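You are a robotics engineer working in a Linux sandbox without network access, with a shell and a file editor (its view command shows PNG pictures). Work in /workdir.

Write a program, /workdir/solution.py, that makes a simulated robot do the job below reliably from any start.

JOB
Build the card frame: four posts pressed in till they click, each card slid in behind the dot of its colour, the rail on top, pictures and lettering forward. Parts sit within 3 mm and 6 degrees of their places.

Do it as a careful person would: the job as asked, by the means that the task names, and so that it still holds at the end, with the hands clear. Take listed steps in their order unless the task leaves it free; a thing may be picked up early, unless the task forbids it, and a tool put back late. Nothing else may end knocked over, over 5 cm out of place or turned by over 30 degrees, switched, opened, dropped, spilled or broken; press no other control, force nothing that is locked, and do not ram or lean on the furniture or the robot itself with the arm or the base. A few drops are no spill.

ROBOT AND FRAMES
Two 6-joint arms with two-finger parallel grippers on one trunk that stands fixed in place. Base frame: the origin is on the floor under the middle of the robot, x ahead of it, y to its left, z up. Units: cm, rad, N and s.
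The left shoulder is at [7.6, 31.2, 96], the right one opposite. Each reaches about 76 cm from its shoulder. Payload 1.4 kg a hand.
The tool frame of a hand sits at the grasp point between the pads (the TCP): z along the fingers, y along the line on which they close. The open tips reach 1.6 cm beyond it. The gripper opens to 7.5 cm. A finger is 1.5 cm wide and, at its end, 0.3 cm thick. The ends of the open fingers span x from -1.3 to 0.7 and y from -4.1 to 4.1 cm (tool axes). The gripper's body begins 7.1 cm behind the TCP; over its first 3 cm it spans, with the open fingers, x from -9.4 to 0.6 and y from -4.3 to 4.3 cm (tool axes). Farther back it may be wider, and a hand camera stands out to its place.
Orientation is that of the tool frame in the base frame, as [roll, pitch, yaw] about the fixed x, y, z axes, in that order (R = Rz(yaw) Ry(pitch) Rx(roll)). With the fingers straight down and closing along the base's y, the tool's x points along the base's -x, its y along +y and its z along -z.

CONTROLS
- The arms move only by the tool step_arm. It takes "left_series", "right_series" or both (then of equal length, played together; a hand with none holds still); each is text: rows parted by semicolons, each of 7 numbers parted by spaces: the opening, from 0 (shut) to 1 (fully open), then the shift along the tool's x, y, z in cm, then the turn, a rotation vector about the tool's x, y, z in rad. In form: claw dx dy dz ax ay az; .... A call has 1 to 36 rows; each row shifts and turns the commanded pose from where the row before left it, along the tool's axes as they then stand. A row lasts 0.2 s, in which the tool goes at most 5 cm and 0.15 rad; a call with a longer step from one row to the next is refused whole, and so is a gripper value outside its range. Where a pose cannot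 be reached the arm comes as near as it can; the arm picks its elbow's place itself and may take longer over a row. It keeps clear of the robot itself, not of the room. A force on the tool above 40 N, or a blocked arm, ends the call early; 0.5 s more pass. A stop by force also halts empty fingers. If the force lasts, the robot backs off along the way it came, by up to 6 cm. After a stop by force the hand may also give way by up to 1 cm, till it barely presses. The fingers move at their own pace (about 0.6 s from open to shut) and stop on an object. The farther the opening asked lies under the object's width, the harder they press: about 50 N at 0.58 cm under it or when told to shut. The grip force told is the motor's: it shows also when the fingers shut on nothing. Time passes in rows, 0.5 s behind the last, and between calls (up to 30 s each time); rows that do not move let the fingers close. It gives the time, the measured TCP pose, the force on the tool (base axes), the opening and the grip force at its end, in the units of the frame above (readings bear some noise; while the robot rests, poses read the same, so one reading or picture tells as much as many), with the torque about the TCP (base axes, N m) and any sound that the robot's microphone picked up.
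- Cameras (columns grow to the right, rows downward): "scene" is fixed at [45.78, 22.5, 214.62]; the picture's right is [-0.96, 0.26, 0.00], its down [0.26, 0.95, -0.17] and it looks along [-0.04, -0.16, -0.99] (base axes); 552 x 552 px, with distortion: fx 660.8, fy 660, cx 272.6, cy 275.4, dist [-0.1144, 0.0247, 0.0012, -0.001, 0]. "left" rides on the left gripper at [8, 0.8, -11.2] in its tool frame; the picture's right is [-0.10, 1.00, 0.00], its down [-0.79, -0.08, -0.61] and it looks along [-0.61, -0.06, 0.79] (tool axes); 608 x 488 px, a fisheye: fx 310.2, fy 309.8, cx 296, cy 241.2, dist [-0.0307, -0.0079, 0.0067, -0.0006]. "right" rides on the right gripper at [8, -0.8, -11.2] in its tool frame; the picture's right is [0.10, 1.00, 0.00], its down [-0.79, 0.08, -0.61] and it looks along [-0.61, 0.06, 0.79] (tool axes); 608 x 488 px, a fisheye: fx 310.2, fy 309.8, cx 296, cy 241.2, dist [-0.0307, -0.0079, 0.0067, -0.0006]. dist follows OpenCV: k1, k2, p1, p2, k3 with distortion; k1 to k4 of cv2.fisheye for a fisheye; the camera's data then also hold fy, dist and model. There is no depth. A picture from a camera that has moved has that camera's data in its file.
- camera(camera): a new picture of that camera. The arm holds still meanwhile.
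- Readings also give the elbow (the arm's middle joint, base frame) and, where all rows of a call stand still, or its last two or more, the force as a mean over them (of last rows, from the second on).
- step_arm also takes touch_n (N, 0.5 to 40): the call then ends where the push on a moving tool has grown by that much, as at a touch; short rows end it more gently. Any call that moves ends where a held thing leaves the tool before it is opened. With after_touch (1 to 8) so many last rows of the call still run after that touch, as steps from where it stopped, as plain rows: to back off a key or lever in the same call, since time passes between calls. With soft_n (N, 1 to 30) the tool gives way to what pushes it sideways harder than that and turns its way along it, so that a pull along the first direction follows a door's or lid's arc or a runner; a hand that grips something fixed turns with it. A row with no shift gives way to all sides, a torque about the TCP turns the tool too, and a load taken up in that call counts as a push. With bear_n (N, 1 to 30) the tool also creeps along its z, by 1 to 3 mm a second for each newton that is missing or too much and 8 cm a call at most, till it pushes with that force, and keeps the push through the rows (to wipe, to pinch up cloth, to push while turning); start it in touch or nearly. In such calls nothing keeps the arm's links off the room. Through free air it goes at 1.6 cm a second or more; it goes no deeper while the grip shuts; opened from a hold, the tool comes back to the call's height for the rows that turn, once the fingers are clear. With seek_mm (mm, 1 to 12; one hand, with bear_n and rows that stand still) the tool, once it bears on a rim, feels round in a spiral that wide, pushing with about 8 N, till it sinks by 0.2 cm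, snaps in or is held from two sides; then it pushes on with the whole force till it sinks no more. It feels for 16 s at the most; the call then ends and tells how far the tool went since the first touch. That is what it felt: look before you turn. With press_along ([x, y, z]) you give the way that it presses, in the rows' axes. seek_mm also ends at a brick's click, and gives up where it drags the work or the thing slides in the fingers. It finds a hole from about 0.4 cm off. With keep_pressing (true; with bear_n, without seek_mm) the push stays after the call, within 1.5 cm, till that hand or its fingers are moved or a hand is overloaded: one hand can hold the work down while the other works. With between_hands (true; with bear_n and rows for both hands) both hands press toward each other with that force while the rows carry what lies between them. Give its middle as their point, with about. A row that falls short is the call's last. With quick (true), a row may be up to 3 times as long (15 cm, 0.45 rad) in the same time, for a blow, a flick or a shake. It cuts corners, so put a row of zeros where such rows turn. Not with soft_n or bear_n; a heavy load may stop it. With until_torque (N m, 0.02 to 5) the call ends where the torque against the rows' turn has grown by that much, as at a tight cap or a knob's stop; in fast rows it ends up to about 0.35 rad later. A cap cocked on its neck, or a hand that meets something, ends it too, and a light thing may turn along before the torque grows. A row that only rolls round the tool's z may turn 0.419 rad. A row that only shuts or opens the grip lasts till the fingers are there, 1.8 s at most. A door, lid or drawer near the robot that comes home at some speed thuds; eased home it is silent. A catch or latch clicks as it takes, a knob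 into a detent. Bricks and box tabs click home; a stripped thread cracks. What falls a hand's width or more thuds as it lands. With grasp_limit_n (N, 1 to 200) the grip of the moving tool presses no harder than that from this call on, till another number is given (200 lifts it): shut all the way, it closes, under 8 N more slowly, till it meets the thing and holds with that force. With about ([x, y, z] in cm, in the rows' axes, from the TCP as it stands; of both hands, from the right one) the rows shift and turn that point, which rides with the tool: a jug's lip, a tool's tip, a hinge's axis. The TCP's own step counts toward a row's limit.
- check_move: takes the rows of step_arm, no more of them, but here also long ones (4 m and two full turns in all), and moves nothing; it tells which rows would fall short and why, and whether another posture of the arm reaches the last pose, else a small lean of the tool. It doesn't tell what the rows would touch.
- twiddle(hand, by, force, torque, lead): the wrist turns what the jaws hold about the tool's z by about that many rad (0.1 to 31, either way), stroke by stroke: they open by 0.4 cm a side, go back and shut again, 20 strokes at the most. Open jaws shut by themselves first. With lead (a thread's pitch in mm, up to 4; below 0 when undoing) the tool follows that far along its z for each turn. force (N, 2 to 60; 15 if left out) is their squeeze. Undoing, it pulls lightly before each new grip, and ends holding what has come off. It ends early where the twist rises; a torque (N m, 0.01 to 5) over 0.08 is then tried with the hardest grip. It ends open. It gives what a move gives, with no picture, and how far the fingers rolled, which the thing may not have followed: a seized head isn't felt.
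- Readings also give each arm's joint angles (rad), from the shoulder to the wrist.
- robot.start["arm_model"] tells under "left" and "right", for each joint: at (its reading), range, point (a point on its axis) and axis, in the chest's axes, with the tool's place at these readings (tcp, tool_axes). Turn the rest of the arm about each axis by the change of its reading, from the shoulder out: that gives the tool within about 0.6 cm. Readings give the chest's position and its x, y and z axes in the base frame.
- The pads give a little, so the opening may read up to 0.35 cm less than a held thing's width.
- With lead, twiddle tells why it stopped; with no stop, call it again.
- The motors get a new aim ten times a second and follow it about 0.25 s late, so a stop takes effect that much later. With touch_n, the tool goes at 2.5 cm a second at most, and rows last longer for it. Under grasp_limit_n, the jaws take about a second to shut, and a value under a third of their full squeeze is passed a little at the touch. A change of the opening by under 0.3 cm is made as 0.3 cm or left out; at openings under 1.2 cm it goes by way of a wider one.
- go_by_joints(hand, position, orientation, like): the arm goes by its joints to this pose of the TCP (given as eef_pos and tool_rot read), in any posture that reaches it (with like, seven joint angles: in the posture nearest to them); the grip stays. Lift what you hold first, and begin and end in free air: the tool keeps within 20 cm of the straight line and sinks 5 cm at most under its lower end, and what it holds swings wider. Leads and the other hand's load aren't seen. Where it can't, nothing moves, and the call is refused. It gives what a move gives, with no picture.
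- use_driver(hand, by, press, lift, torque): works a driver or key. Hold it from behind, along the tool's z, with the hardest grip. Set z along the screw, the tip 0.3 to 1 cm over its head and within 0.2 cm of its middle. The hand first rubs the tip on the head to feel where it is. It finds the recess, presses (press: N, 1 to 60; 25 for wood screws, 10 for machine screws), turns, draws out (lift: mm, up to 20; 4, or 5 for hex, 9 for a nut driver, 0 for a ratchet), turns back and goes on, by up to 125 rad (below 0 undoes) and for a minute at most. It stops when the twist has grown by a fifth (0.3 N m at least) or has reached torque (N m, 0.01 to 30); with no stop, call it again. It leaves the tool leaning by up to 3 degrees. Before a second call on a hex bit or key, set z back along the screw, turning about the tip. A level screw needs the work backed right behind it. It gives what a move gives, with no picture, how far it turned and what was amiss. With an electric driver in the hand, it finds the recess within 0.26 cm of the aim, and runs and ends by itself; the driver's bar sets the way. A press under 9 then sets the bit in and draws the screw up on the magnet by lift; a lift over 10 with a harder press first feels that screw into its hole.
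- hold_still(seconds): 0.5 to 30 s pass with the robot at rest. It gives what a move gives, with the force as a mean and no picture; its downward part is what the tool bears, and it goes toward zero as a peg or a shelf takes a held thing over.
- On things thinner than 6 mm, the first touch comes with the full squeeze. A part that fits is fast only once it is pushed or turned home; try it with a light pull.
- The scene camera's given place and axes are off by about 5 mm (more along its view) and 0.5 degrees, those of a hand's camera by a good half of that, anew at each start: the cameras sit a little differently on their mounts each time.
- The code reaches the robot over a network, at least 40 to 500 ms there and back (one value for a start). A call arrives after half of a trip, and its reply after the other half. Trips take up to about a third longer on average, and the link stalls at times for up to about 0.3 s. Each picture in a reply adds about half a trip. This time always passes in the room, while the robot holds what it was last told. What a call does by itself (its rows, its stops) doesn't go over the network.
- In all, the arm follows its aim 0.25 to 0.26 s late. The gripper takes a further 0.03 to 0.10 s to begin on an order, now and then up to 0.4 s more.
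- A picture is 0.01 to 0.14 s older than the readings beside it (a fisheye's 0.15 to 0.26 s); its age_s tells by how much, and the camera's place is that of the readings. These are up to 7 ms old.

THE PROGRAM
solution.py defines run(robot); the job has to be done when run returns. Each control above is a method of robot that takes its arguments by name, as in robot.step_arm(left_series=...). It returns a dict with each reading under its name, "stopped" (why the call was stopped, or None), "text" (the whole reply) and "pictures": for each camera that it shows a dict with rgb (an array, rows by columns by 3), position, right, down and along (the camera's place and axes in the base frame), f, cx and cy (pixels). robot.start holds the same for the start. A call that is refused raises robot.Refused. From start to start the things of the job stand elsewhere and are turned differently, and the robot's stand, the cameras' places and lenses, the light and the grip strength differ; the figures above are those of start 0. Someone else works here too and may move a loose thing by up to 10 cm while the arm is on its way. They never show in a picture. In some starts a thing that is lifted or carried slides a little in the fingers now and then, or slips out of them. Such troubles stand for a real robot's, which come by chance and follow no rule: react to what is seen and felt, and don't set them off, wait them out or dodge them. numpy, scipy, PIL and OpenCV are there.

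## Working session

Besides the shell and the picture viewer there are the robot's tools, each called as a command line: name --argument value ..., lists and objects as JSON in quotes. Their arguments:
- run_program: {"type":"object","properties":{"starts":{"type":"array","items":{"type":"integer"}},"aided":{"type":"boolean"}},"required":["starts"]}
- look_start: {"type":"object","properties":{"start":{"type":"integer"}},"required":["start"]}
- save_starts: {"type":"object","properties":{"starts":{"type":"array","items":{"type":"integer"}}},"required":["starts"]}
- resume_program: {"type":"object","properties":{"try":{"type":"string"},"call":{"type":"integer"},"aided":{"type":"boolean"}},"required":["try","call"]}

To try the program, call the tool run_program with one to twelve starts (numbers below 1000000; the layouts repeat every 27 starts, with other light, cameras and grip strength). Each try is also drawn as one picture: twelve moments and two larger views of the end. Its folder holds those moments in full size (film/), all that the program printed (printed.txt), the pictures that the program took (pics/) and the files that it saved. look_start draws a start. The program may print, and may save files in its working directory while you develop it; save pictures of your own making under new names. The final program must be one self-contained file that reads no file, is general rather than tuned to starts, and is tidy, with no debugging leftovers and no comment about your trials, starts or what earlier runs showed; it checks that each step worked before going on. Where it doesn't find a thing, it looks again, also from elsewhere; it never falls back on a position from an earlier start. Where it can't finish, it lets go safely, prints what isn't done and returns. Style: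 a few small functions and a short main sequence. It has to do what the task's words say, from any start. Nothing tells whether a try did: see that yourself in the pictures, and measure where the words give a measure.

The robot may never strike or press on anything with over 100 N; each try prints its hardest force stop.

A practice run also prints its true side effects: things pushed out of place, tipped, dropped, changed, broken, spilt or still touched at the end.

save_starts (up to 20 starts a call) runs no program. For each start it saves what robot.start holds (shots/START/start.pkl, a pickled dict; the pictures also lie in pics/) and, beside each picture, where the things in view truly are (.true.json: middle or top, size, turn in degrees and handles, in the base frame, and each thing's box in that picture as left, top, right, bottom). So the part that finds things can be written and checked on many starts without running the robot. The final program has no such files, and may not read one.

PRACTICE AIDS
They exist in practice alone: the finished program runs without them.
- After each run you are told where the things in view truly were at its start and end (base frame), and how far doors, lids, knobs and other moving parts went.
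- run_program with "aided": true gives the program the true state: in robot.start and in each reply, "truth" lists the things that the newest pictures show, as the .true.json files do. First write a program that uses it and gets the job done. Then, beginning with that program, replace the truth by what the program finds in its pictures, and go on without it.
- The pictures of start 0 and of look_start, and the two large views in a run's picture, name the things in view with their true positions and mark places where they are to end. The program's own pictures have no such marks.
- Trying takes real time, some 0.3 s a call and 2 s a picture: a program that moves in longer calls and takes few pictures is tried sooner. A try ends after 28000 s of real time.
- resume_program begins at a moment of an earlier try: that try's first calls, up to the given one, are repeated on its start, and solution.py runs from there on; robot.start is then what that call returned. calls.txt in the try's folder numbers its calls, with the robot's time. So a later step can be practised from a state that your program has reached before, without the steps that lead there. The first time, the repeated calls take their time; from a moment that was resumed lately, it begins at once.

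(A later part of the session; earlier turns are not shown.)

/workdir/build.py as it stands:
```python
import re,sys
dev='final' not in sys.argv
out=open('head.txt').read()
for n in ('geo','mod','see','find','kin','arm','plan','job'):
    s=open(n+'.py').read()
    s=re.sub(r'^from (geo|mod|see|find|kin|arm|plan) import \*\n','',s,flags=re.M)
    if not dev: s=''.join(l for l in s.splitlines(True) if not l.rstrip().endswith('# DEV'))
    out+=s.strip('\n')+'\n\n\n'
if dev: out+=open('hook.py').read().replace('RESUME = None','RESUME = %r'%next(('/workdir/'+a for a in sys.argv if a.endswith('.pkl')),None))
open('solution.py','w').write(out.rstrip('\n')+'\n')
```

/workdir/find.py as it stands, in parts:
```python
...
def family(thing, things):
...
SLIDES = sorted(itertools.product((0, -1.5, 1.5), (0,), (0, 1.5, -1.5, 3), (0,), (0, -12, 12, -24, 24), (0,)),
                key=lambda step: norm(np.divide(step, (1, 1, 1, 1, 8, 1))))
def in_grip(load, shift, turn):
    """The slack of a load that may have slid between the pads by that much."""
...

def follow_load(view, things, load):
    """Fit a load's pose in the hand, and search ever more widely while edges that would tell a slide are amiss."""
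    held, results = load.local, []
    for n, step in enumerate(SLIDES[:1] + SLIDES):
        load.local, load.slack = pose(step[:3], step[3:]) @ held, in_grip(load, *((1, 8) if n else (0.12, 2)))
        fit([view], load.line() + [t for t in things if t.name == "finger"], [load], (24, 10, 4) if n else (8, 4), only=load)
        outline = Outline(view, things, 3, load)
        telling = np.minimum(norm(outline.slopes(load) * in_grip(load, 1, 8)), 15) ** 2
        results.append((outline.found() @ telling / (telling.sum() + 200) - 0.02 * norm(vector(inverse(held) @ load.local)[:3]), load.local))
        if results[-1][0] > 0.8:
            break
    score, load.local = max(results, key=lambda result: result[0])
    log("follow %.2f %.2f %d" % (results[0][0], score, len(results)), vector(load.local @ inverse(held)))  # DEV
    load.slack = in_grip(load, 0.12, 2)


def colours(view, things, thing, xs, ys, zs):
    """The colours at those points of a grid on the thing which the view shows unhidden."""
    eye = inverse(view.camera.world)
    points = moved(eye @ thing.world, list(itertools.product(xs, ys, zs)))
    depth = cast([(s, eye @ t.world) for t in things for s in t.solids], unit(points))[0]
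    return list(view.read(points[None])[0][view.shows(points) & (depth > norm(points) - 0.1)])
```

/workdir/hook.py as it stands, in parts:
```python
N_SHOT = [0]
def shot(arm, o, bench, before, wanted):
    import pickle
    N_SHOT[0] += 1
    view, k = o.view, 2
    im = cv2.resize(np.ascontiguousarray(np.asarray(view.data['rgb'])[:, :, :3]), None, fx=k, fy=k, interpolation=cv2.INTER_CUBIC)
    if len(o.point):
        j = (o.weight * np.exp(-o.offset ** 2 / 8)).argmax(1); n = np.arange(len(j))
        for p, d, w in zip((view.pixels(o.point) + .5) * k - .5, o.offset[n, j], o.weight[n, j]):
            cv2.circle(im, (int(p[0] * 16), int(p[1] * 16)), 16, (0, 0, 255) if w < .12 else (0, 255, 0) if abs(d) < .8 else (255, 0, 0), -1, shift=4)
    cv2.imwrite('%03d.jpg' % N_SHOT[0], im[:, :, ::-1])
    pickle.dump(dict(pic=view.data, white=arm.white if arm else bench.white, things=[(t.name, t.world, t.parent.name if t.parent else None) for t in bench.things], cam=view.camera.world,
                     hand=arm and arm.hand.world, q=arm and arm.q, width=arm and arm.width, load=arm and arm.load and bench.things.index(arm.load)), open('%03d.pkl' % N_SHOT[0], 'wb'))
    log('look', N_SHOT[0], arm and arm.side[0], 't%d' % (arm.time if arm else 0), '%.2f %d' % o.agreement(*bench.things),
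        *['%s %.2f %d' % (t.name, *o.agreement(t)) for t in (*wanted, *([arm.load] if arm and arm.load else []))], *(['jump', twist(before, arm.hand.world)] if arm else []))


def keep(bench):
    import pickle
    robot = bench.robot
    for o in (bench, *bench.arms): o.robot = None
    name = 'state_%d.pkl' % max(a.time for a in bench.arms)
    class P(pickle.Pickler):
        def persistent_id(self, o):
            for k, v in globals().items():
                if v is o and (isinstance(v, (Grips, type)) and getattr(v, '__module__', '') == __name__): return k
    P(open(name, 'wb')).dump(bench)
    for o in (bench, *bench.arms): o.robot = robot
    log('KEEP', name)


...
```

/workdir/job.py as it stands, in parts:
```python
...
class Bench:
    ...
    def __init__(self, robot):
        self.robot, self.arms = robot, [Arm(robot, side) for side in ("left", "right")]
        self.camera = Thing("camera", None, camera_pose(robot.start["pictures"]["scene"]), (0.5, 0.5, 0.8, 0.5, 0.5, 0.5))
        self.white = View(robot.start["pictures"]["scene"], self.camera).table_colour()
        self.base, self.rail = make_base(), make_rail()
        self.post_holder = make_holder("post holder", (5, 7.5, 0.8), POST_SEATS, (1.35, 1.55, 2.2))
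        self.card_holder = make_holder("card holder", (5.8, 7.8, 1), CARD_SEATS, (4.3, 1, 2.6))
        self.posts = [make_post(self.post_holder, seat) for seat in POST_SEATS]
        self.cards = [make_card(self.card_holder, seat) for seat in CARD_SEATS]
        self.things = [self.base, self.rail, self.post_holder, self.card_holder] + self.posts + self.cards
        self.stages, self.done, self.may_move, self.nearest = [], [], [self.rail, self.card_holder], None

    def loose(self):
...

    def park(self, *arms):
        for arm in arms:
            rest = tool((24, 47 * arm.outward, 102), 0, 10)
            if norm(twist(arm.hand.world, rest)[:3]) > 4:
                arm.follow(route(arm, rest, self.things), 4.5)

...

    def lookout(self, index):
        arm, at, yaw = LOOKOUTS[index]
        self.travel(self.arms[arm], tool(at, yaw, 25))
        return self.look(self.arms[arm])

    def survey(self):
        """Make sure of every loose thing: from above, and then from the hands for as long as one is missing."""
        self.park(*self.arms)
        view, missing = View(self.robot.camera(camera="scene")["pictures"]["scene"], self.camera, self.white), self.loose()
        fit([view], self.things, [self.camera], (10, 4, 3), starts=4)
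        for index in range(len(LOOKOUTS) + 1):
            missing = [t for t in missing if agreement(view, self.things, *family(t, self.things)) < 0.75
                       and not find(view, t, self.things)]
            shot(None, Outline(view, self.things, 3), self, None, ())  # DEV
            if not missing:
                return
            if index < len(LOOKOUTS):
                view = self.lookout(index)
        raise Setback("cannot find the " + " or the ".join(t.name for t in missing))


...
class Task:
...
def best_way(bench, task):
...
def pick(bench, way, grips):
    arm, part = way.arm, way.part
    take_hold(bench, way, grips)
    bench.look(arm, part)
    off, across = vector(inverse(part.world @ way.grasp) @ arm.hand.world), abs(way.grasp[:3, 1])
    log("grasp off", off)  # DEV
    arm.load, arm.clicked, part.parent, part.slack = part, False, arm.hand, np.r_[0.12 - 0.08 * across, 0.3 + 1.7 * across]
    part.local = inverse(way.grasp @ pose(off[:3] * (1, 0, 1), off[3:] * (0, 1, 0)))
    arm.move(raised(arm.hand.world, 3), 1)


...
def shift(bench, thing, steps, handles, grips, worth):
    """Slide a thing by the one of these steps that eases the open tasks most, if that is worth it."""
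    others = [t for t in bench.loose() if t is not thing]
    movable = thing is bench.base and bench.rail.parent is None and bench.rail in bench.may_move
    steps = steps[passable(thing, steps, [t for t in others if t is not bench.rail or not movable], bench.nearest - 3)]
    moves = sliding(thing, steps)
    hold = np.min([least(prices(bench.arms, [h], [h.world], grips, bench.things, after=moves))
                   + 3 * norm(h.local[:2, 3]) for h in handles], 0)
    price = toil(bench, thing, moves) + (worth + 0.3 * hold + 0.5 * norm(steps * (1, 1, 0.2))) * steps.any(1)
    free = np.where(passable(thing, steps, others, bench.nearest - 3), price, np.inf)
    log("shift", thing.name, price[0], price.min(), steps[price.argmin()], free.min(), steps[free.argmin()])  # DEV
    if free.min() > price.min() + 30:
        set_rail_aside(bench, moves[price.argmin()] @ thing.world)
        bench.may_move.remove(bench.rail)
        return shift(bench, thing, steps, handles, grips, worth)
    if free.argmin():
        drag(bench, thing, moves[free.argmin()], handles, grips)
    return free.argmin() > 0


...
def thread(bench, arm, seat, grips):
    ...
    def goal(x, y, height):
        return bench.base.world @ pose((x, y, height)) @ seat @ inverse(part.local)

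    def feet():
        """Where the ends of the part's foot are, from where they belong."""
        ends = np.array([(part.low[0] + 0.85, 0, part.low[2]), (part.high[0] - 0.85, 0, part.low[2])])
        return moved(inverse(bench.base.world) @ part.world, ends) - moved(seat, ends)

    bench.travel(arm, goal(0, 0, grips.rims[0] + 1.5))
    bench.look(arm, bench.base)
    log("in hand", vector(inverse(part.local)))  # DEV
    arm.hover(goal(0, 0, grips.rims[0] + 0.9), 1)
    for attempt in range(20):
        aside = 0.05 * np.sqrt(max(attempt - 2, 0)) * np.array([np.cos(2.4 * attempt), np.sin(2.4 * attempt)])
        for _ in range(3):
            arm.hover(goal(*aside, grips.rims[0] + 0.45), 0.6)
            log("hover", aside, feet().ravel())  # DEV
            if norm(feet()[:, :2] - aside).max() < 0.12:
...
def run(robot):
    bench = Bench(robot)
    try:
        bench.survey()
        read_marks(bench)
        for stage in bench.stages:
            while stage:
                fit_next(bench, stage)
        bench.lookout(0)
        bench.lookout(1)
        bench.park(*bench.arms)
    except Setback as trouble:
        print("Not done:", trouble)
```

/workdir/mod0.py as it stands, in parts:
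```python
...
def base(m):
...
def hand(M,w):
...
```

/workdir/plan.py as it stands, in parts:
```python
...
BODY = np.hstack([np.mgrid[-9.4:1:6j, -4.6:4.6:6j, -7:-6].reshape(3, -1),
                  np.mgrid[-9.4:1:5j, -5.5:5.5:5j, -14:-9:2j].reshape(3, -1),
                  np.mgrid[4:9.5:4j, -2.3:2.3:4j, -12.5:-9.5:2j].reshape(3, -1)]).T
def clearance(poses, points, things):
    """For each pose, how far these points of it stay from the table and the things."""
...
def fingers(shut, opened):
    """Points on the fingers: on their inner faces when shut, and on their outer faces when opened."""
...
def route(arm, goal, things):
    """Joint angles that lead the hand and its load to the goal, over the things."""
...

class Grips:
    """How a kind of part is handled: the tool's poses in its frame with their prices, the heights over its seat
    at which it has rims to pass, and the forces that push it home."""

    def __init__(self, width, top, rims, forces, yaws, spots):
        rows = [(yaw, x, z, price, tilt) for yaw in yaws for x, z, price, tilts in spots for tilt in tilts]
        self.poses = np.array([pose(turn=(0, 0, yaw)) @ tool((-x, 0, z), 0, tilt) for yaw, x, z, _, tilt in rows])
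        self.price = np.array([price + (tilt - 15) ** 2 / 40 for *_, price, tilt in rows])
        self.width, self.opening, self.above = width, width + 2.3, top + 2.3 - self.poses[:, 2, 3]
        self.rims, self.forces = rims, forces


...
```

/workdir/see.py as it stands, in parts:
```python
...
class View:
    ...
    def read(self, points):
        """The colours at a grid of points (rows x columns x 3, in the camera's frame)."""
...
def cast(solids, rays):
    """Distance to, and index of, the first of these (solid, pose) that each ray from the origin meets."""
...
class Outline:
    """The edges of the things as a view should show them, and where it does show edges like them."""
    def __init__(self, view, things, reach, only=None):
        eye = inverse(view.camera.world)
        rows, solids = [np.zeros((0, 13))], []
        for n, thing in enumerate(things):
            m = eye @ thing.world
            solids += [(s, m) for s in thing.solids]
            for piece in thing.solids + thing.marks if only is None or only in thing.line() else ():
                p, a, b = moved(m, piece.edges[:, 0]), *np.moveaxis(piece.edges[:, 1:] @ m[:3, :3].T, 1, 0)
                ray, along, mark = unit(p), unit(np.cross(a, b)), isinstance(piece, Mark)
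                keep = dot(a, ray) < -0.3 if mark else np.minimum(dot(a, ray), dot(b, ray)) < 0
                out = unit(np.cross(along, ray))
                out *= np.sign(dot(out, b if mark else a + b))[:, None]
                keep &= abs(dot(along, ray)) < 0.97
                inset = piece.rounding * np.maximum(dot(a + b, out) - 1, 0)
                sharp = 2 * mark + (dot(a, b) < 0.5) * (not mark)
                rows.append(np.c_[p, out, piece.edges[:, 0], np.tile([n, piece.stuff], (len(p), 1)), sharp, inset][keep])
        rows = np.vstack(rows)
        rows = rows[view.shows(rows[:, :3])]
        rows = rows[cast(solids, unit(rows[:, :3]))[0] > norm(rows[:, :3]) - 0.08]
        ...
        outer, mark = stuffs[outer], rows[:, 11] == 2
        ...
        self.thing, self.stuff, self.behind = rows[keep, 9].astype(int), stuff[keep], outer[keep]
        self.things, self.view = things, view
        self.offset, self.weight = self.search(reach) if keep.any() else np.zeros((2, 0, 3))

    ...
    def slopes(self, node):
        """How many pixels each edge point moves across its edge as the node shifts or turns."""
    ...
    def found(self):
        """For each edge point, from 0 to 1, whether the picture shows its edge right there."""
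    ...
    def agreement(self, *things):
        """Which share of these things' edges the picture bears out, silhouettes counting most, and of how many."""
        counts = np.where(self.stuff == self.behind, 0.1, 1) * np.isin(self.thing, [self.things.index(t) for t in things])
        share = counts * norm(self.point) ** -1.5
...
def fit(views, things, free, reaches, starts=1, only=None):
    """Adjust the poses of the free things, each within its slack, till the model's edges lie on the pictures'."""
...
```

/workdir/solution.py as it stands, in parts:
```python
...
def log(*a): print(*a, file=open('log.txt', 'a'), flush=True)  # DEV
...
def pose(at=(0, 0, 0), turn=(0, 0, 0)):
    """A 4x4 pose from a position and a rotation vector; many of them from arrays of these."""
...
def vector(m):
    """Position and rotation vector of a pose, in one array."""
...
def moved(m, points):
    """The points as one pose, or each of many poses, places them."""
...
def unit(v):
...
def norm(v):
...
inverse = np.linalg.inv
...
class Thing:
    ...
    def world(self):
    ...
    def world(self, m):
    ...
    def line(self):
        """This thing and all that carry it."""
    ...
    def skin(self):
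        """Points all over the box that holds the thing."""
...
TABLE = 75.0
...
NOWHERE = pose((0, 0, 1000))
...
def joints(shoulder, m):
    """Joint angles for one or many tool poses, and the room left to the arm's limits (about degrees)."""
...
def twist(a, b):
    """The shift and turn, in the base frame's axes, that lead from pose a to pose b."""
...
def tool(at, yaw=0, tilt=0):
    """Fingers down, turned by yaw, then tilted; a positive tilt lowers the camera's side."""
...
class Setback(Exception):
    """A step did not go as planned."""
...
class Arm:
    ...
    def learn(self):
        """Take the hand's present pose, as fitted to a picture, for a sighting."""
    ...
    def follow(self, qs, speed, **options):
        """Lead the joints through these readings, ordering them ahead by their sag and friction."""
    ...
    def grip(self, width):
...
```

View /workdir/v/o.jpg

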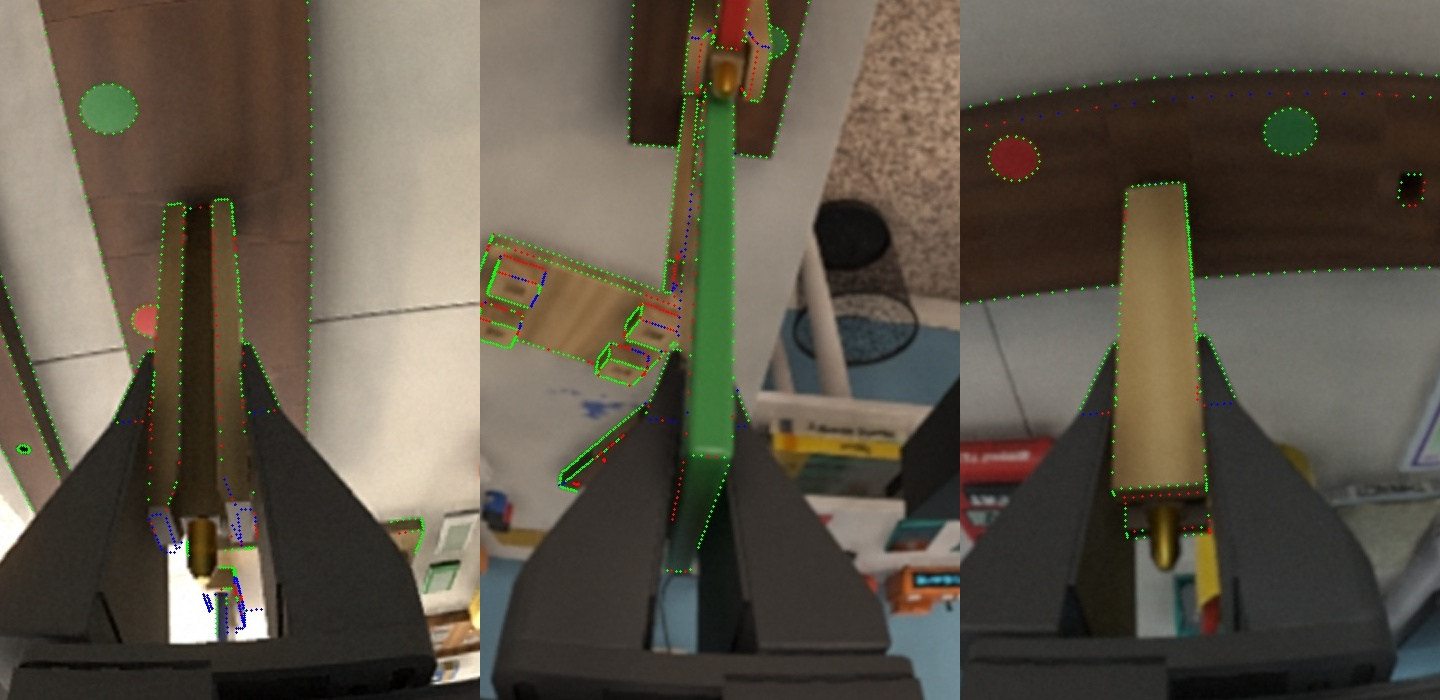

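```bash
cd /workdir && python3 - <<'E'
s=open('find.py').read()
a=s.index('def follow_load'); b=s.index('def colours')
s=s[:a]+'''def hold(views, things, load):
    """How well the views bear out a load's pose, by those of its edges that would tell a slide."""
    lines = [Outline(view, things, 3, load) for view in views]
    telling = np.concatenate([np.minimum(norm(o.slopes(load) * in_grip(load, 1, 8)), 8) * o.counts for o in lines])
    return np.concatenate([o.found() for o in lines]) @ telling / (telling.sum() + 20)


def search_grip(views, things, load):
    """Find the pose to which a load has slid in the fingers."""
    held, results = load.local, []
    for step in SLIDES:
        load.local, load.slack = pose(step[:3], step[3:]) @ held, in_grip(load, 1, 8)
        fit(views, things, [load], (20, 8, 4), starts=4, only=load)
        results.append((hold(views, things, load), load.local))
        if results[-1][0] > 0.75:
            break
    score, load.local = max(results, key=lambda result: result[0])
    log("SLID %.2f %d" % (score, len(results)), vector(load.local @ inverse(held)))  # DEV


'''+s[b:]
open('find.py','w').write(s)

s=open('see.py').read()
s=s.replace('''        self.things, self.view = things, view
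''','''        self.things, self.view, self.counts = things, view, np.where(self.stuff == self.behind, 0.1, 1)
''')
s=s.replace('''counts = np.where(self.stuff == self.behind, 0.1, 1) * np.isin''','''counts = self.counts * np.isin''')
open('see.py','w').write(s)

s=open('plan.py').read()
s=s.replace('''class Grips:''','''def vantage(arm, worker, things):
    """A pose from which this arm, keeping to its own side, sees the other's load and what lies under it."""
    load, side = moved(worker.load.world, worker.load.skin()[::3]), arm.outward
    targets = np.vstack([load, load * (1, 1, 0) + (0, 0, TABLE + 4)])
    poses = np.array([tool((x, load[:, 1].mean() + side * y, z), -side * yaw, tilt) for x, y, z, yaw, tilt in itertools.product(
        range(18, 43, 6), range(14, 43, 4), (90, 96, 102), (0, 20, 40, 60), (20, 40))])
    points = np.vstack([BODY, fingers(0, 7.5)])
    apart = (side * moved(poses, points)[..., 1]).min(1) - (side * moved(worker.hand.world, BODY)[:, 1]).max()
    poses = poses[(joints(arm.shoulder, poses)[1] > 10) & (apart > 5) & (clearance(poses, points, things) > 4)]
    seen = moved(inverse(poses @ arm.camera.local), targets)
    own = [(s, inverse(arm.camera.world) @ t.world) for t in [arm.hand] + arm.fingers for s in t.solids]
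    free = cast(own, unit(seen).reshape(-1, 3))[1].reshape(seen.shape[:2]) < 0
    worth = free * (unit(seen)[..., 2] > 0.7) * (abs(unit(seen)[..., 1]) < 0.6) / norm(seen)
    return poses[(worth[:, :len(load)].sum(1) * worth.sum(1)).argmax()] if len(poses) else None


class Grips:''')
open('plan.py','w').write(s)

s=open('job.py').read()
a=s.index('    def park('); b=s.index('    def lookout')
s=s[:a]+'''    def other(self, arm):
        return self.arms[arm is self.arms[0]]

    def park(self, *arms):
        self.watcher = None
        for arm in arms:
            rest = tool((24, 47 * arm.outward, 102), 0, 10)
            if norm(twist(arm.hand.world, rest)[:3]) > 4:
                arm.follow(route(arm, rest, self.things), 4.5)

    def travel(self, arm, goal):
        self.park(self.other(arm))
        arm.follow(route(arm, goal, self.things), 3.5 if arm.load else 4.5)

    def watch(self, arm):
        """Have the other hand look on from the side while this one works with its load."""
        other = self.other(arm)
        spot = vantage(other, arm, self.things)
        if spot is not None:
            other.follow(route(other, spot, self.things), 4.5)
            self.watcher = other

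    def look(self, arm, *wanted):
        """Fit the hands, the load, the loose things and the wanted ones to new pictures, which must bear them out."""
        eyes = [arm] + [self.watcher] * bool(self.watcher)
        views, hands = [eye.view() for eye in eyes], [eye.hand for eye in eyes]
        scene = self.things + hands + [finger for eye in eyes for finger in eye.fingers]
        free = [t for t in scene if t in (*hands, arm.load, *self.loose(), *wanted)]
        before = [h.world for h in hands]  # DEV
        for eye, view in zip(eyes, views):
            fit([view], scene, [eye.hand], (16, 8) if eye.sightings else (40, 16, 8), starts=4)
        if arm.load:
            arm.load.slack = in_grip(arm.load, *((0.3, 3) if self.watcher else (0.1, 1)))
        fit(views, scene, free, (8, 4, 3) if self.watcher else (4, 3))
        if arm.load: log("hold %.2f" % hold(views, scene, arm.load))  # DEV
        if arm.load and self.watcher and hold(views, scene, arm.load) < 0.65:
            search_grip(views, scene, arm.load)
            fit(views, scene, free, (4, 3))
        lines = [Outline(view, scene, 3) for view in views]
        for eye, o, b in zip(eyes, lines, before): shot(eye, o, self, b, wanted, arm.load)  # DEV
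        for thing in wanted:
            if min(max(o.agreement(*group)[0] for o in lines) for group in ([thing], family(thing.line()[-1], self.things))) < 0.45:
                raise Setback(f"the {thing.name} is not where it was")
        for eye, outline in zip(eyes, lines):
            if outline.agreement(*[t for t in self.things if t is not eye.load])[0] > 0.5:
                eye.learn()
        return views[0]

'''+s[b:]
s=s.replace("self.stages, self.done, self.may_move, self.nearest = [], [], [self.rail, self.card_holder], None","self.stages, self.done, self.may_move = [], [], [self.rail, self.card_holder]\n        self.nearest, self.watcher = None, None")
s=s.replace('''    off, across = vector(inverse(part.world @ way.grasp) @ arm.hand.world), abs(way.grasp[:3, 1])
''','''    off = vector(inverse(part.world @ way.grasp) @ arm.hand.world)
''')
s=s.replace("arm.load, arm.clicked, part.parent, part.slack = part, False, arm.hand, np.r_[0.12 - 0.08 * across, 0.3 + 1.7 * across]","arm.load, arm.clicked, part.parent = part, False, arm.hand")
s=s.replace('''    bench.travel(arm, goal(0, 0, grips.rims[0] + 1.5))
''','''    bench.travel(arm, goal(0, 0, grips.rims[0] + 2))
    bench.watch(arm)
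''')
s=s.replace("bench.nearest - 3","bench.nearest - 2.5")
s=s.replace("shot(None, Outline(view, self.things, 3), self, None, ())","shot(None, Outline(view, self.things, 3), self, None, (), None)")
s=s.replace('''        print("Not done:", trouble)''','''        print("Not done:", trouble)
        aftermath(bench)  # DEV''')
open('job.py','w').write(s)

s=open('hook.py').read()
s=s.replace("def shot(arm, o, bench, before, wanted):","def shot(arm, o, bench, before, wanted, load):")
s=s.replace("for t in (*wanted, *([arm.load] if arm and arm.load else []))]","for t in (*wanted, *([load] if load else []))], *['(%s %.2f %d)' % (t.name, *o.agreement(*family(t, bench.things))) for t in bench.loose() if (lambda a: a[0] < .5 and a[1] > 20)(o.agreement(*family(t, bench.things)))]")
s=s.replace('''

def keep(bench):''','''

def aftermath(bench):
    for arm in bench.arms:
        log('after', arm.side, arm.width, vector(arm.hand.world), arm.load and vector(arm.load.world))
        if arm.load and arm.width < 0.3:
            arm.load.parent, arm.load.local, arm.load = None, NOWHERE, None
            arm.grip(7.5)
            for k in ('scene', arm.side): r = bench.robot.camera(camera=k)
            log('TRUTH', [(t['name'], t['centre'], t['yaw'], t['tilt']) for t in r.get('truth', []) if any(k in t['name'] for k in ('frame', 'prize', 'grooved'))])
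            bench.park(*bench.arms)
            bench.robot.camera(camera='scene')
            for i in (0, 1): bench.lookout(i)


def keep(bench):''')
open('hook.py','w').write(s)
E
cat > t32.py <<'E'
from ld import *
import solution as S, time
class U(pickle.Unpickler):
    def persistent_load(self,k): return getattr(S,k)
b=U(open('runs/017_start1/state_380.pkl' if len(sys.argv)<2 else sys.argv[1],'rb')).load()
st=[s for s in b.stages if s][0]
w=S.best_way(b,st[0]); arm=w.arm; part=w.part
arm.load=part; part.parent=arm.hand; part.local=inverse(w.grasp)
arm.hand.world=b.base.world@pose((0,0,st[0].grips.rims[0]+2))@st[0].seats[w.goal]@w.grasp
t=time.time(); v=S.vantage(b.other(arm),arm,b.things); print(time.time()-t,arm.side,vector(part.world),v)
E
python3 build.py; ls runs/017_start1/state*; for f in runs/017_start1/state_{48,269,312}.pkl $(ls -t runs/017_start1/state* | head -1); do python3 t32.py $f; done
```

```text
runs/017_start1/state_11.pkl
runs/017_start1/state_130.pkl
runs/017_start1/state_166.pkl
runs/017_start1/state_230.pkl
runs/017_start1/state_269.pkl
runs/017_start1/state_312.pkl
runs/017_start1/state_376.pkl
runs/017_start1/state_48.pkl
runs/017_start1/state_90.pkl
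0.18221783638000488 left [ 44.83  18.06  80.3    0.     0.   -94.13] [[-0.72 -0.34  0.6  42.  ]
 [-0.26  0.94  0.22 -3.94]
 [-0.64  0.   -0.77 90.  ]
 [ 0.    0.    0.    1.  ]]
0.1491856575012207 right [ 35.29   9.69  90.8   -0.     0.   -90.78] [[-0.59  0.64  0.49 42.  ]
 [ 0.49  0.77 -0.41 27.78]
 [-0.64  0.   -0.77 96.  ]
 [ 0.    0.    0.    1.  ]]
0.15103745460510254 right [ 35.27   9.79  90.8    0.    -0.   -90.73] [[-0.59  0.64  0.49 42.  ]
 [ 0.49  0.77 -0.41 27.88]
 [-0.64  0.   -0.77 96.  ]
 [ 0.    0.    0.    1.  ]]
0.15671706199645996 left [ 35.18   1.5   90.8    0.     0.   -90.47] [[ -0.72  -0.34   0.6   30.  ]
 [ -0.26   0.94   0.22 -20.32]
 [ -0.64   0.    -0.77  96.  ]
 [  0.     0.     0.     1.  ]]
```

```bash
cd /workdir && python3 - <<'E'
s=open('plan.py').read()
s=s.replace("tool((x, load[:, 1].mean() + side * y, z), -side * yaw, tilt)","tool((*(load.mean(0)[:2] + (x, side * y)), z), -side * yaw, tilt)")
s=s.replace("range(18, 43, 6), range(14, 43, 4)","range(-24, 1, 6), range(14, 43, 4)")
open('plan.py','w').write(s)
E
python3 build.py; python3 t32.py runs/017_start1/state_376.pkl
```

```text
0.1689438819885254 left [ 35.18   1.5   90.8    0.     0.   -90.47] [[ -0.72  -0.34   0.6   29.18]
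 [ -0.26   0.94   0.22 -20.32]
 [ -0.64   0.    -0.77  96.  ]
 [  0.     0.     0.     1.  ]]
```

run_program --starts '[1,2,5]' --aided true

```text
start 1: the program ran to its end; ended at 454 s after 292 calls; force stops 0; side effects: none; picture: runs/018_start1/film.png
truly, at the start (base frame, cm): frame base middle [44.0, 6.1, 76.1], turned -95.0 degrees; prize card middle [52.1, -22.2, 81.1], turned -93.0 degrees; prize card middle [46.2, -19.5, 81.1], turned -93.0 degrees; prize card middle [40.1, -21.7, 81.1], turned -93.0 degrees; frame rail middle [34.0, 3.2, 75.8], turned -98.0 degrees; grooved post middle [39.9, 38.2, 82.4], turned -115.0 degrees; grooved post middle [49.0, 34.1, 82.4], turned -115.0 degrees; grooved post middle [37.6, 33.1, 82.4], turned -115.0 degrees; grooved post middle [46.7, 29.0, 82.4], turned -115.0 degrees; card holder middle [46.1, -20.7, 76.3], turned -93.0 degrees; post holder middle [43.3, 33.6, 76.1], turned -115.0 degrees; quarter coin middle [59.3, -42.0, 75.5], turned -174.0 degrees; quarter coin middle [59.3, -38.4, 75.5], turned 4.0 degrees; nickel coin middle [59.3, -45.6, 75.5], turned -3.0 degrees; plastic drawer tag middle [57.0, -26.0, 75.3], turned -90.0 degrees; coin dish middle [61.5, -42.0, 75.7], turned -90.0 degrees
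truly, at the end (base frame, cm): frame base middle [34.7, 1.5, 76.1], turned -90.0 degrees; prize card middle [34.8, 10.0, 82.3], turned -91.0 degrees; prize card middle [34.7, 1.5, 82.3], turned -90.0 degrees; prize card middle [34.6, -6.9, 82.3], turned -90.0 degrees; frame rail middle [34.7, 1.5, 88.5], turned -90.0 degrees; grooved post middle [34.6, -11.1, 82.5], turned -90.0 degrees; grooved post middle [34.8, 14.1, 82.5], turned 89.0 degrees; grooved post middle [34.7, -2.7, 82.5], turned -90.0 degrees; grooved post middle [34.7, 5.7, 82.5], turned 90.0 degrees; post holder middle [43.3, 33.6, 76.1], turned -115.0 degrees; card holder middle [46.1, -20.7, 76.3], turned -93.0 degrees; nickel coin middle [59.3, -45.6, 75.5], turned -3.0 degrees; quarter coin middle [59.3, -42.0, 75.5], turned -174.0 degrees; quarter coin middle [59.3, -38.4, 75.5], turned 4.0 degrees; sponge middle [61.5, 48.0, 76.5]
truly, parts that move: tag printer clear button slides from 0 (shut) to 3 (open) mm: -0 at the start, -0 to -0 on the way, -0 at the end; tag printer print button slides from 0 (shut) to 3 (open) mm: -0 at the start, -0 to -0 on the way, -0 at the end; battery tester test button slides from 0 (shut) to 3 (open) mm: -0 at the start, -0 to -0 on the way, -0 at the end; tag printer m button slides from 0 (shut) to 3 (open) mm: -0 at the start, -0 to -0 on the way, -0 at the end; heat press power switch turns from 0 (shut) to 50 (open) degrees: -0 at the start, -0 to -0 on the way, -0 at the end; tag printer r button slides from 0 (shut) to 3 (open) mm: -0 at the start, -0 to -0 on the way, -0 at the end; tag printer o button slides from 0 (shut) to 3 (open) mm: -0 at the start, -0 to -0 on the way, -0 at the end; tag printer s button slides from 0 (shut) to 3 (open) mm: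 -0 at the start, -0 to -0 on the way, -0 at the end

start 2: the program ran to its end; ended at 589 s after 302 calls; force stops 0; side effects: none; picture: runs/018_start2/film.png
truly, at the start (base frame, cm): frame base middle [46.5, 6.4, 76.1], turned -87.0 degrees; prize card middle [46.2, -21.9, 81.1], turned -103.0 degrees; prize card middle [41.0, -18.2, 81.1], turned -103.0 degrees; prize card middle [34.6, -19.2, 81.1], turned -103.0 degrees; frame rail middle [34.1, 6.9, 75.8], turned -82.0 degrees; grooved post middle [38.0, 35.7, 82.4], turned -103.0 degrees; grooved post middle [47.7, 33.4, 82.4], turned -103.0 degrees; grooved post middle [36.7, 30.2, 82.4], turned -103.0 degrees; grooved post middle [46.4, 28.0, 82.4], turned -103.0 degrees; card holder middle [40.7, -19.4, 76.3], turned -103.0 degrees; post holder middle [42.2, 31.8, 76.1], turned -103.0 degrees; block battery middle [58.5, -8.5, 75.8], turned -90.0 degrees; plastic drawer tag middle [57.0, -18.0, 75.3], turned -90.0 degrees; battery tester test button middle [62.7, 1.0, 77.8], slid to -0.0 (shut 0.0, open 0.3); block battery middle [63.5, -8.5, 75.8], turned -90.0 degrees; tag printer clear button middle [62.4, -18.2, 78.8], slid to -0.0 (shut 0.0, open 0.3)
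truly, at the end (base frame, cm): frame base middle [33.6, 5.0, 76.1], turned -86.0 degrees; prize card middle [33.0, 13.4, 82.3], turned -86.0 degrees; prize card middle [33.6, 5.0, 82.3], turned -87.0 degrees; prize card middle [34.1, -3.4, 82.3], turned -87.0 degrees; frame rail middle [33.6, 5.0, 88.5], turned -86.0 degrees; grooved post middle [34.4, -7.6, 82.5], turned 94.0 degrees; grooved post middle [32.8, 17.5, 82.5], turned 93.0 degrees; grooved post middle [33.9, 0.8, 82.5], turned -86.0 degrees; grooved post middle [33.3, 9.2, 82.5], turned 94.0 degrees; post holder middle [42.2, 31.8, 76.1], turned -103.0 degrees; card holder middle [40.7, -19.4, 76.3], turned -103.0 degrees; nickel coin middle [59.3, -45.6, 75.5], turned -3.0 degrees; quarter coin middle [59.3, -42.0, 75.5], turned -174.0 degrees; quarter coin middle [59.3, -38.4, 75.5], turned 4.0 degrees
truly, parts that move: battery tester test button slides from 0 (shut) to 3 (open) mm: -0 at the start, -0 to -0 on the way, -0 at the end; tag printer clear button slides from 0 (shut) to 3 (open) mm: -0 at the start, -0 to -0 on the way, -0 at the end; tag printer print button slides from 0 (shut) to 3 (open) mm: -0 at the start, -0 to -0 on the way, -0 at the end; tag printer m button slides from 0 (shut) to 3 (open) mm: -0 at the start, -0 to -0 on the way, -0 at the end; heat press power switch turns from 0 (shut) to 50 (open) degrees: -0 at the start, -0 to -0 on the way, -0 at the end; paint mixer run button slides from 0 (shut) to 3 (open) mm: -0 at the start, -0 to -0 on the way, -0 at the end; tag printer o button slides from 0 (shut) to 3 (open) mm: -0 at the start, -0 to -0 on the way, -0 at the end; tag printer r button slides from 0 (shut) to 3 (open) mm: -0 at the start, -0 to -0 on the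 way, -0 at the end

start 5: the program ran to its end; ended at 85 s after 46 calls; force stops 0; side effects: none; picture: runs/018_start5/film.png
truly, at the start (base frame, cm): frame base middle [52.2, -3.5, 76.1], turned -98.0 degrees; prize card middle [50.7, -28.6, 81.1], turned -83.0 degrees; prize card middle [44.4, -26.9, 81.1], turned -83.0 degrees; prize card middle [38.8, -30.0, 81.1], turned -83.0 degrees; frame rail middle [36.8, -3.8, 75.8], turned -92.0 degrees; grooved post middle [42.2, 25.0, 82.4], turned -78.0 degrees; grooved post middle [52.0, 27.1, 82.4], turned -78.0 degrees; grooved post middle [43.3, 19.5, 82.4], turned -78.0 degrees; grooved post middle [53.1, 21.6, 82.4], turned -78.0 degrees; card holder middle [44.6, -28.1, 76.3], turned -83.0 degrees; block battery middle [63.5, -18.5, 75.8], turned -90.0 degrees; plastic drawer tag middle [62.0, -28.0, 75.3], turned -90.0 degrees; battery tester test button middle [67.7, -9.0, 77.8], slid to -0.0 (shut 0.0, open 0.3); post holder middle [47.7, 23.3, 76.1], turned -78.0 degrees; block battery middle [68.5, -18.5, 75.8], turned -90.0 degrees; tag printer clear button middle [67.4, -28.2, 78.8], slid to -0.0 (shut 0.0, open 0.3)
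truly, at the end (base frame, cm): frame base middle [52.2, -3.5, 76.1], turned -98.0 degrees; prize card middle [50.7, -28.6, 81.1], turned -83.0 degrees; prize card middle [44.4, -26.9, 81.1], turned -83.0 degrees; prize card middle [38.8, -30.0, 81.1], turned -83.0 degrees; frame rail middle [35.9, 2.5, 75.8], turned -91.0 degrees; grooved post middle [42.2, 25.0, 82.4], turned -78.0 degrees; grooved post middle [52.0, 27.1, 82.4], turned -78.0 degrees; grooved post middle [52.7, 0.6, 82.5], turned -98.0 degrees; grooved post middle [53.1, 21.6, 82.4], turned -78.0 degrees; card holder middle [44.6, -28.1, 76.3], turned -83.0 degrees; post holder middle [47.7, 23.3, 76.1], turned -78.0 degrees; block battery middle [63.5, -18.5, 75.8], turned -90.0 degrees; battery tester test button middle [67.7, -9.0, 77.8], slid to -0.0 (shut 0.0, open 0.3); colored pencil middle [69.0, 6.4, 83.3], turned 0.0 degrees; block battery middle [68.5, -18.5, 75.8], turned -90.0 degrees; plastic drawer tag middle [62.0, -28.0, 75.3], turned -90.0 degrees
truly, parts that move: battery tester test button slides from 0 (shut) to 3 (open) mm: -0 at the start, -0 to -0 on the way, -0 at the end; tag printer clear button slides from 0 (shut) to 3 (open) mm: -0 at the start, -0 to -0 on the way, -0 at the end
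Not done: the rail is not where it was
```

```bash
cd /workdir; tail -22 runs/018_start5/log.txt | cut -c1-170; for s in 1 2; do echo == $s; grep -E "TASK|SLID|hold|sunk|placed|DRAG|\(" runs/018_start$s/log.txt | grep -v dot | sed -E 's/\[[^]]*\]$//' | awk '/^hold/{printf "h%s ",$2;next} /^sunk/{printf "sunk ";next} {print}' | cut -c1-170; done
```

```text
hover [-0.  0.] [0.11 0.01 1.48 0.11 0.01 1.48]
sunk [0.03 0.03 0.37 0.03 0.03 0.37] [ 0.1 -0.8  0.4]
hold 0.88
look 11 l t54 0.92 443 base 0.95 268 post 0.87 76 jump [-0.02  0.03 -0.02  0.07  0.01  0.06]
look 12 r t38 0.92 577 base 0.94 263 post 0.98 67 jump [ 0.    0.01 -0.01 -0.02 -0.03 -0.04]
seen [-0.01 -0.04  0.35 -0.01 -0.04  0.35] [  0.01   0.21   7.96 110.46 110.4  -29.75]
home [-0.   -0.02  0.15 -0.   -0.02  0.15] [ 1.  -1.5  3.2]
press 12 [-0.05 -0.2  -0.07 -0.05 -0.2  -0.07] [ 1.1 -1.1 13. ]
press 18 [-0.14 -0.38 -0.23 -0.14 -0.38 -0.23] [-2.   0.2 16.6]
TEXT ['heard: snap']
press 24 [-0.32 -0.79 -0.62 -0.32 -0.79 -0.62] [-2.3  1.5 23.2]
look 13 l t68 0.94 531 post 0.95 97 jump [ 0.14  0.11 -0.08 -0.02  0.05  0.01]
look 14 r t38 0.91 624 post 0.89 114 jump [ 0.   -0.02 -0.03  0.03 -0.02  0.01]
placed [ 0.02  0.01  0.01  0.24  0.23 -0.1 ]
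KEEP state_68.pkl
shift base 231.9479155690213 27.428920868580946 [-15.   3.   8.] 98.78611049800165 [-7.5 -1.5  8. ]
look 15 l t78 0.90 895 jump [-0.26 -0.06 -0.08 -0.54  0.02  0.17]
spots 674
ASIDE [37.04 45.   75.    0.    0.   88.81] 0.0 [  0.   0.   2.   0. 165.   0.]
look 16 l t84 0.43 387 rail 0.03 158 (rail 0.03 158) jump [-0.08  0.12 -0.04  0.71  0.07  0.03]
after left 4.7 [ 36.32  -3.69  80.04 120.56 118.54 -14.95] None
after right 7.5 [ 24.08 -46.93 102.05   0.02 169.67  -0.75] None
== 1
find post holder 
find card holder 
TASK a post -4.2 left 0.0 [ -0.2   0.    8.    0.  165.    0. ] t 10.1
h0.73 sunk h0.65 SLID 0.70 60 
look 9 l t47 0.78 511 base 0.94 110 post 0.59 109 (card holder 0.48 113) jump 
placed 
TASK a post -12.6 left 0.0 [ -0.2   0.    8.    0.  165.    0. ] t 60.0
h0.83 look 16 l t86 0.86 472 base 0.96 119 post 0.86 114 (card holder 0.21 86) jump 
sunk h0.85 placed 
TASK a post 4.2 left 0.625 [  0.     0.2    8.   116.4  116.4  -20.53] t 106.5
h0.86 sunk h0.88 placed 
TASK a post 12.6 left 5.381263720119625 [  0.     0.2    8.   113.44 113.44 -25.15] t 145.9
h0.86 sunk h0.88 placed 
h0.90 DRAG base [ 43.93   5.41  75.    -0.    -0.   -93.92] [ 33.43   0.91  75.    -0.    -0.   -93.92] 0.625 left 
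TASK the blue card 8.4 right 0.5522032426084645 [   0.3    -0.      8.2  -178.46    0.     23.49] t 191.7
h0.82 sunk sunk h0.79 sunk sunk h0.82 h0.50 SLID 0.43 60 
h0.59 SLID 0.48 60 
placed 
TASK the red card 0.0 right 0.6369771867210975 [   0.3    -0.      8.2  -177.27    0.     31.26] t 308.8
h0.80 sunk sunk h0.80 h0.65 placed 
TASK the green card -8.4 right 5.725706627901374 [   0.3    -0.      8.2  -175.73    0.     38.96] t 352.2
h0.81 sunk sunk h0.81 h0.75 placed 
TASK the rail 0.0 left 0.0 [  0.   0.   2.   0. 165.   0.] t 377.4
look 86 l t408 0.90 323 rail 0.94 155 (base 0.22 26) jump 
h0.65 SLID 0.65 60 
sunk h0.67 h0.70 placed 
== 2
find post holder 
find card holder 
TASK a post -4.2 left 0.0 [ -0.2   0.    8.    0.  165.    0. ] t 13.8
h0.44 SLID 0.79 4 
sunk h0.77 sunk h0.78 placed 
TASK a post -12.6 left 0.0 [ -0.2   0.    8.    0.  165.    0. ] t 78.5
h0.84 sunk h0.85 sunk h0.86 placed 
TASK a post 4.2 left 2.089785709153179 [  0.     0.2    8.   116.4  116.4  -20.53] t 148.3
h0.90 sunk h0.92 placed 
TASK a post 12.6 left 12.80289680953489 [ -0.2   0.    8.    0.  145.    0. ] t 203.3
h0.73 sunk h0.66 placed 
h0.85 DRAG base [ 46.15   5.23  75.     0.     0.   -87.43] [ 32.65   3.73  75.     0.     0.   -87.43] 0.625 left 
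TASK the blue card 8.4 right 0.625 [   0.3    -0.      8.2  -177.27    0.     31.26] t 263.8
h0.77 sunk sunk h0.80 h0.50 SLID 0.48 60 
placed 
TASK the red card 0.0 right 1.0404062198132729 [   0.3    -0.      8.2  -177.27    0.     31.26] t 396.3
h0.77 sunk sunk h0.72 h0.29 SLID 0.44 60 
h0.51 SLID 0.49 60 
look 73 r t445 0.61 511 base 0.95 45 card 0.27 7 (rail 0.28 49) jump 
placed 
TASK the green card -8.4 right 8.076543880859063 [   0.3    -0.      8.2  -175.73    0.     38.96] t 454.1
h0.79 sunk sunk h0.73 h0.46 SLID 0.51 60 
h0.61 SLID 0.60 60 
placed 
TASK the rail 0.0 left 0.0 [  0.   0.   2.   0. 165.   0.] t 481.1
h0.61 SLID 0.61 60 
sunk h0.69 h0.72 placed 
```

View /workdir/runs/018_start2/film.png

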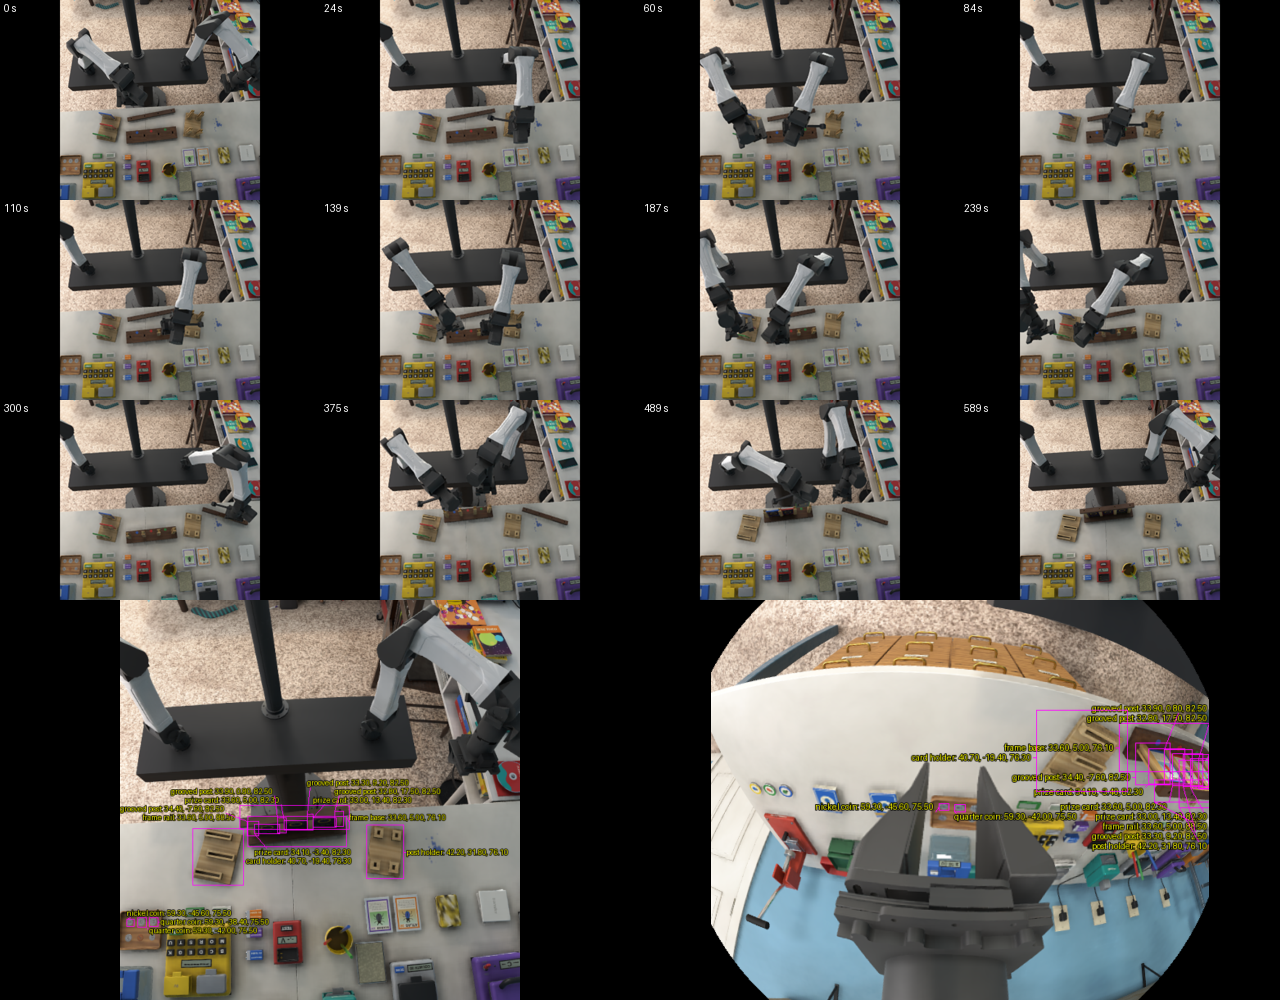

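```bash
cd /workdir && grep -n -B1 -A3 "hold 0.29" runs/018_start2/log.txt | cut -c1-150; tail -4 runs/018_start2/log.txt; grep -A8 "hold 0.61" runs/018_start2/log.txt | tail -9 | cut -c1-150; grep -A1 "hold 0.44" runs/018_start2/log.txt; python3 -c "
import cv2,numpy as np,glob
f=sorted(glob.glob('runs/018_start2/pics/*_right.png'))[-1]; g=sorted(glob.glob('runs/018_start2/pics/*_left.png'))[-1]
cv2.imwrite('v/o.jpg',cv2.resize(np.hstack([cv2.imread(g)[::-1,::-1],cv2.imread(f)[::-1,::-1]]),None,fx=1.2,fy=1.2))"
```

```text
227-press 3 [ 0.23  0.01  0.01  0.23 -0.01  0.02] [ 2.1  3.8 -0.3]
228:hold 0.29
229-SLID 0.44 60 [-0.56  0.04 -0.48  0.16 14.55 -0.03]
230-look 71 r t440 0.75 375 base 0.97 80 card 0.59 1 jump [-0.03  0.03  0.01 -0.07 -0.04  0.08]
231-look 72 l t422 0.79 1167 base 0.92 201 card 0.30 23 jump [ 0.04 -0.02  0.01  0.02  0.08 -0.01]
look 100 r t548 0.86 1070 rail 0.87 190 jump [ 0.01 -0.01  0.01  0.    0.04 -0.01]
placed [-0.03  0.02  0.03  0.04 -0.06  0.08]
look 101 l t580 0.81 1126 jump [-0.01  0.04 -0.02  0.17  0.05 -0.  ]
look 102 r t585 0.84 1113 jump [ 0.04  0.01 -0.22  0.19 -0.28  0.08]
hold 0.61
SLID 0.61 60 [ 0.    0.    0.   -0.   -0.01  0.01]
look 93 l t545 0.70 253 base 0.94 42 rail 0.63 121 jump [-0.08 -0.   -0.09  0.03 -0.13 -0.01]
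look 94 r t548 0.83 1258 base 0.93 185 rail 0.73 144 jump [-0.13  0.03 -0.18  0.1  -0.26  0.06]
in hand [  0.05  -0.01   2.25  -0.4  165.04   0.07]
hover [0. 0.] [ 0.06 -0.11  1.59  0.06 -0.21  1.56]
hover [0. 0.] [ 0.08 -0.1   1.67  0.08 -0.02  1.7 ]
hover [0. 0.] [-0.06 -0.06  1.67 -0.06  0.04  1.56]
sunk [-0.05 -0.03  0.58 -0.05  0.11  0.55] [0.6 0.2 1.5]
hold 0.44
SLID 0.79 4 [ 0.63 -0.    2.61  0.09 -0.18  0.02]
```

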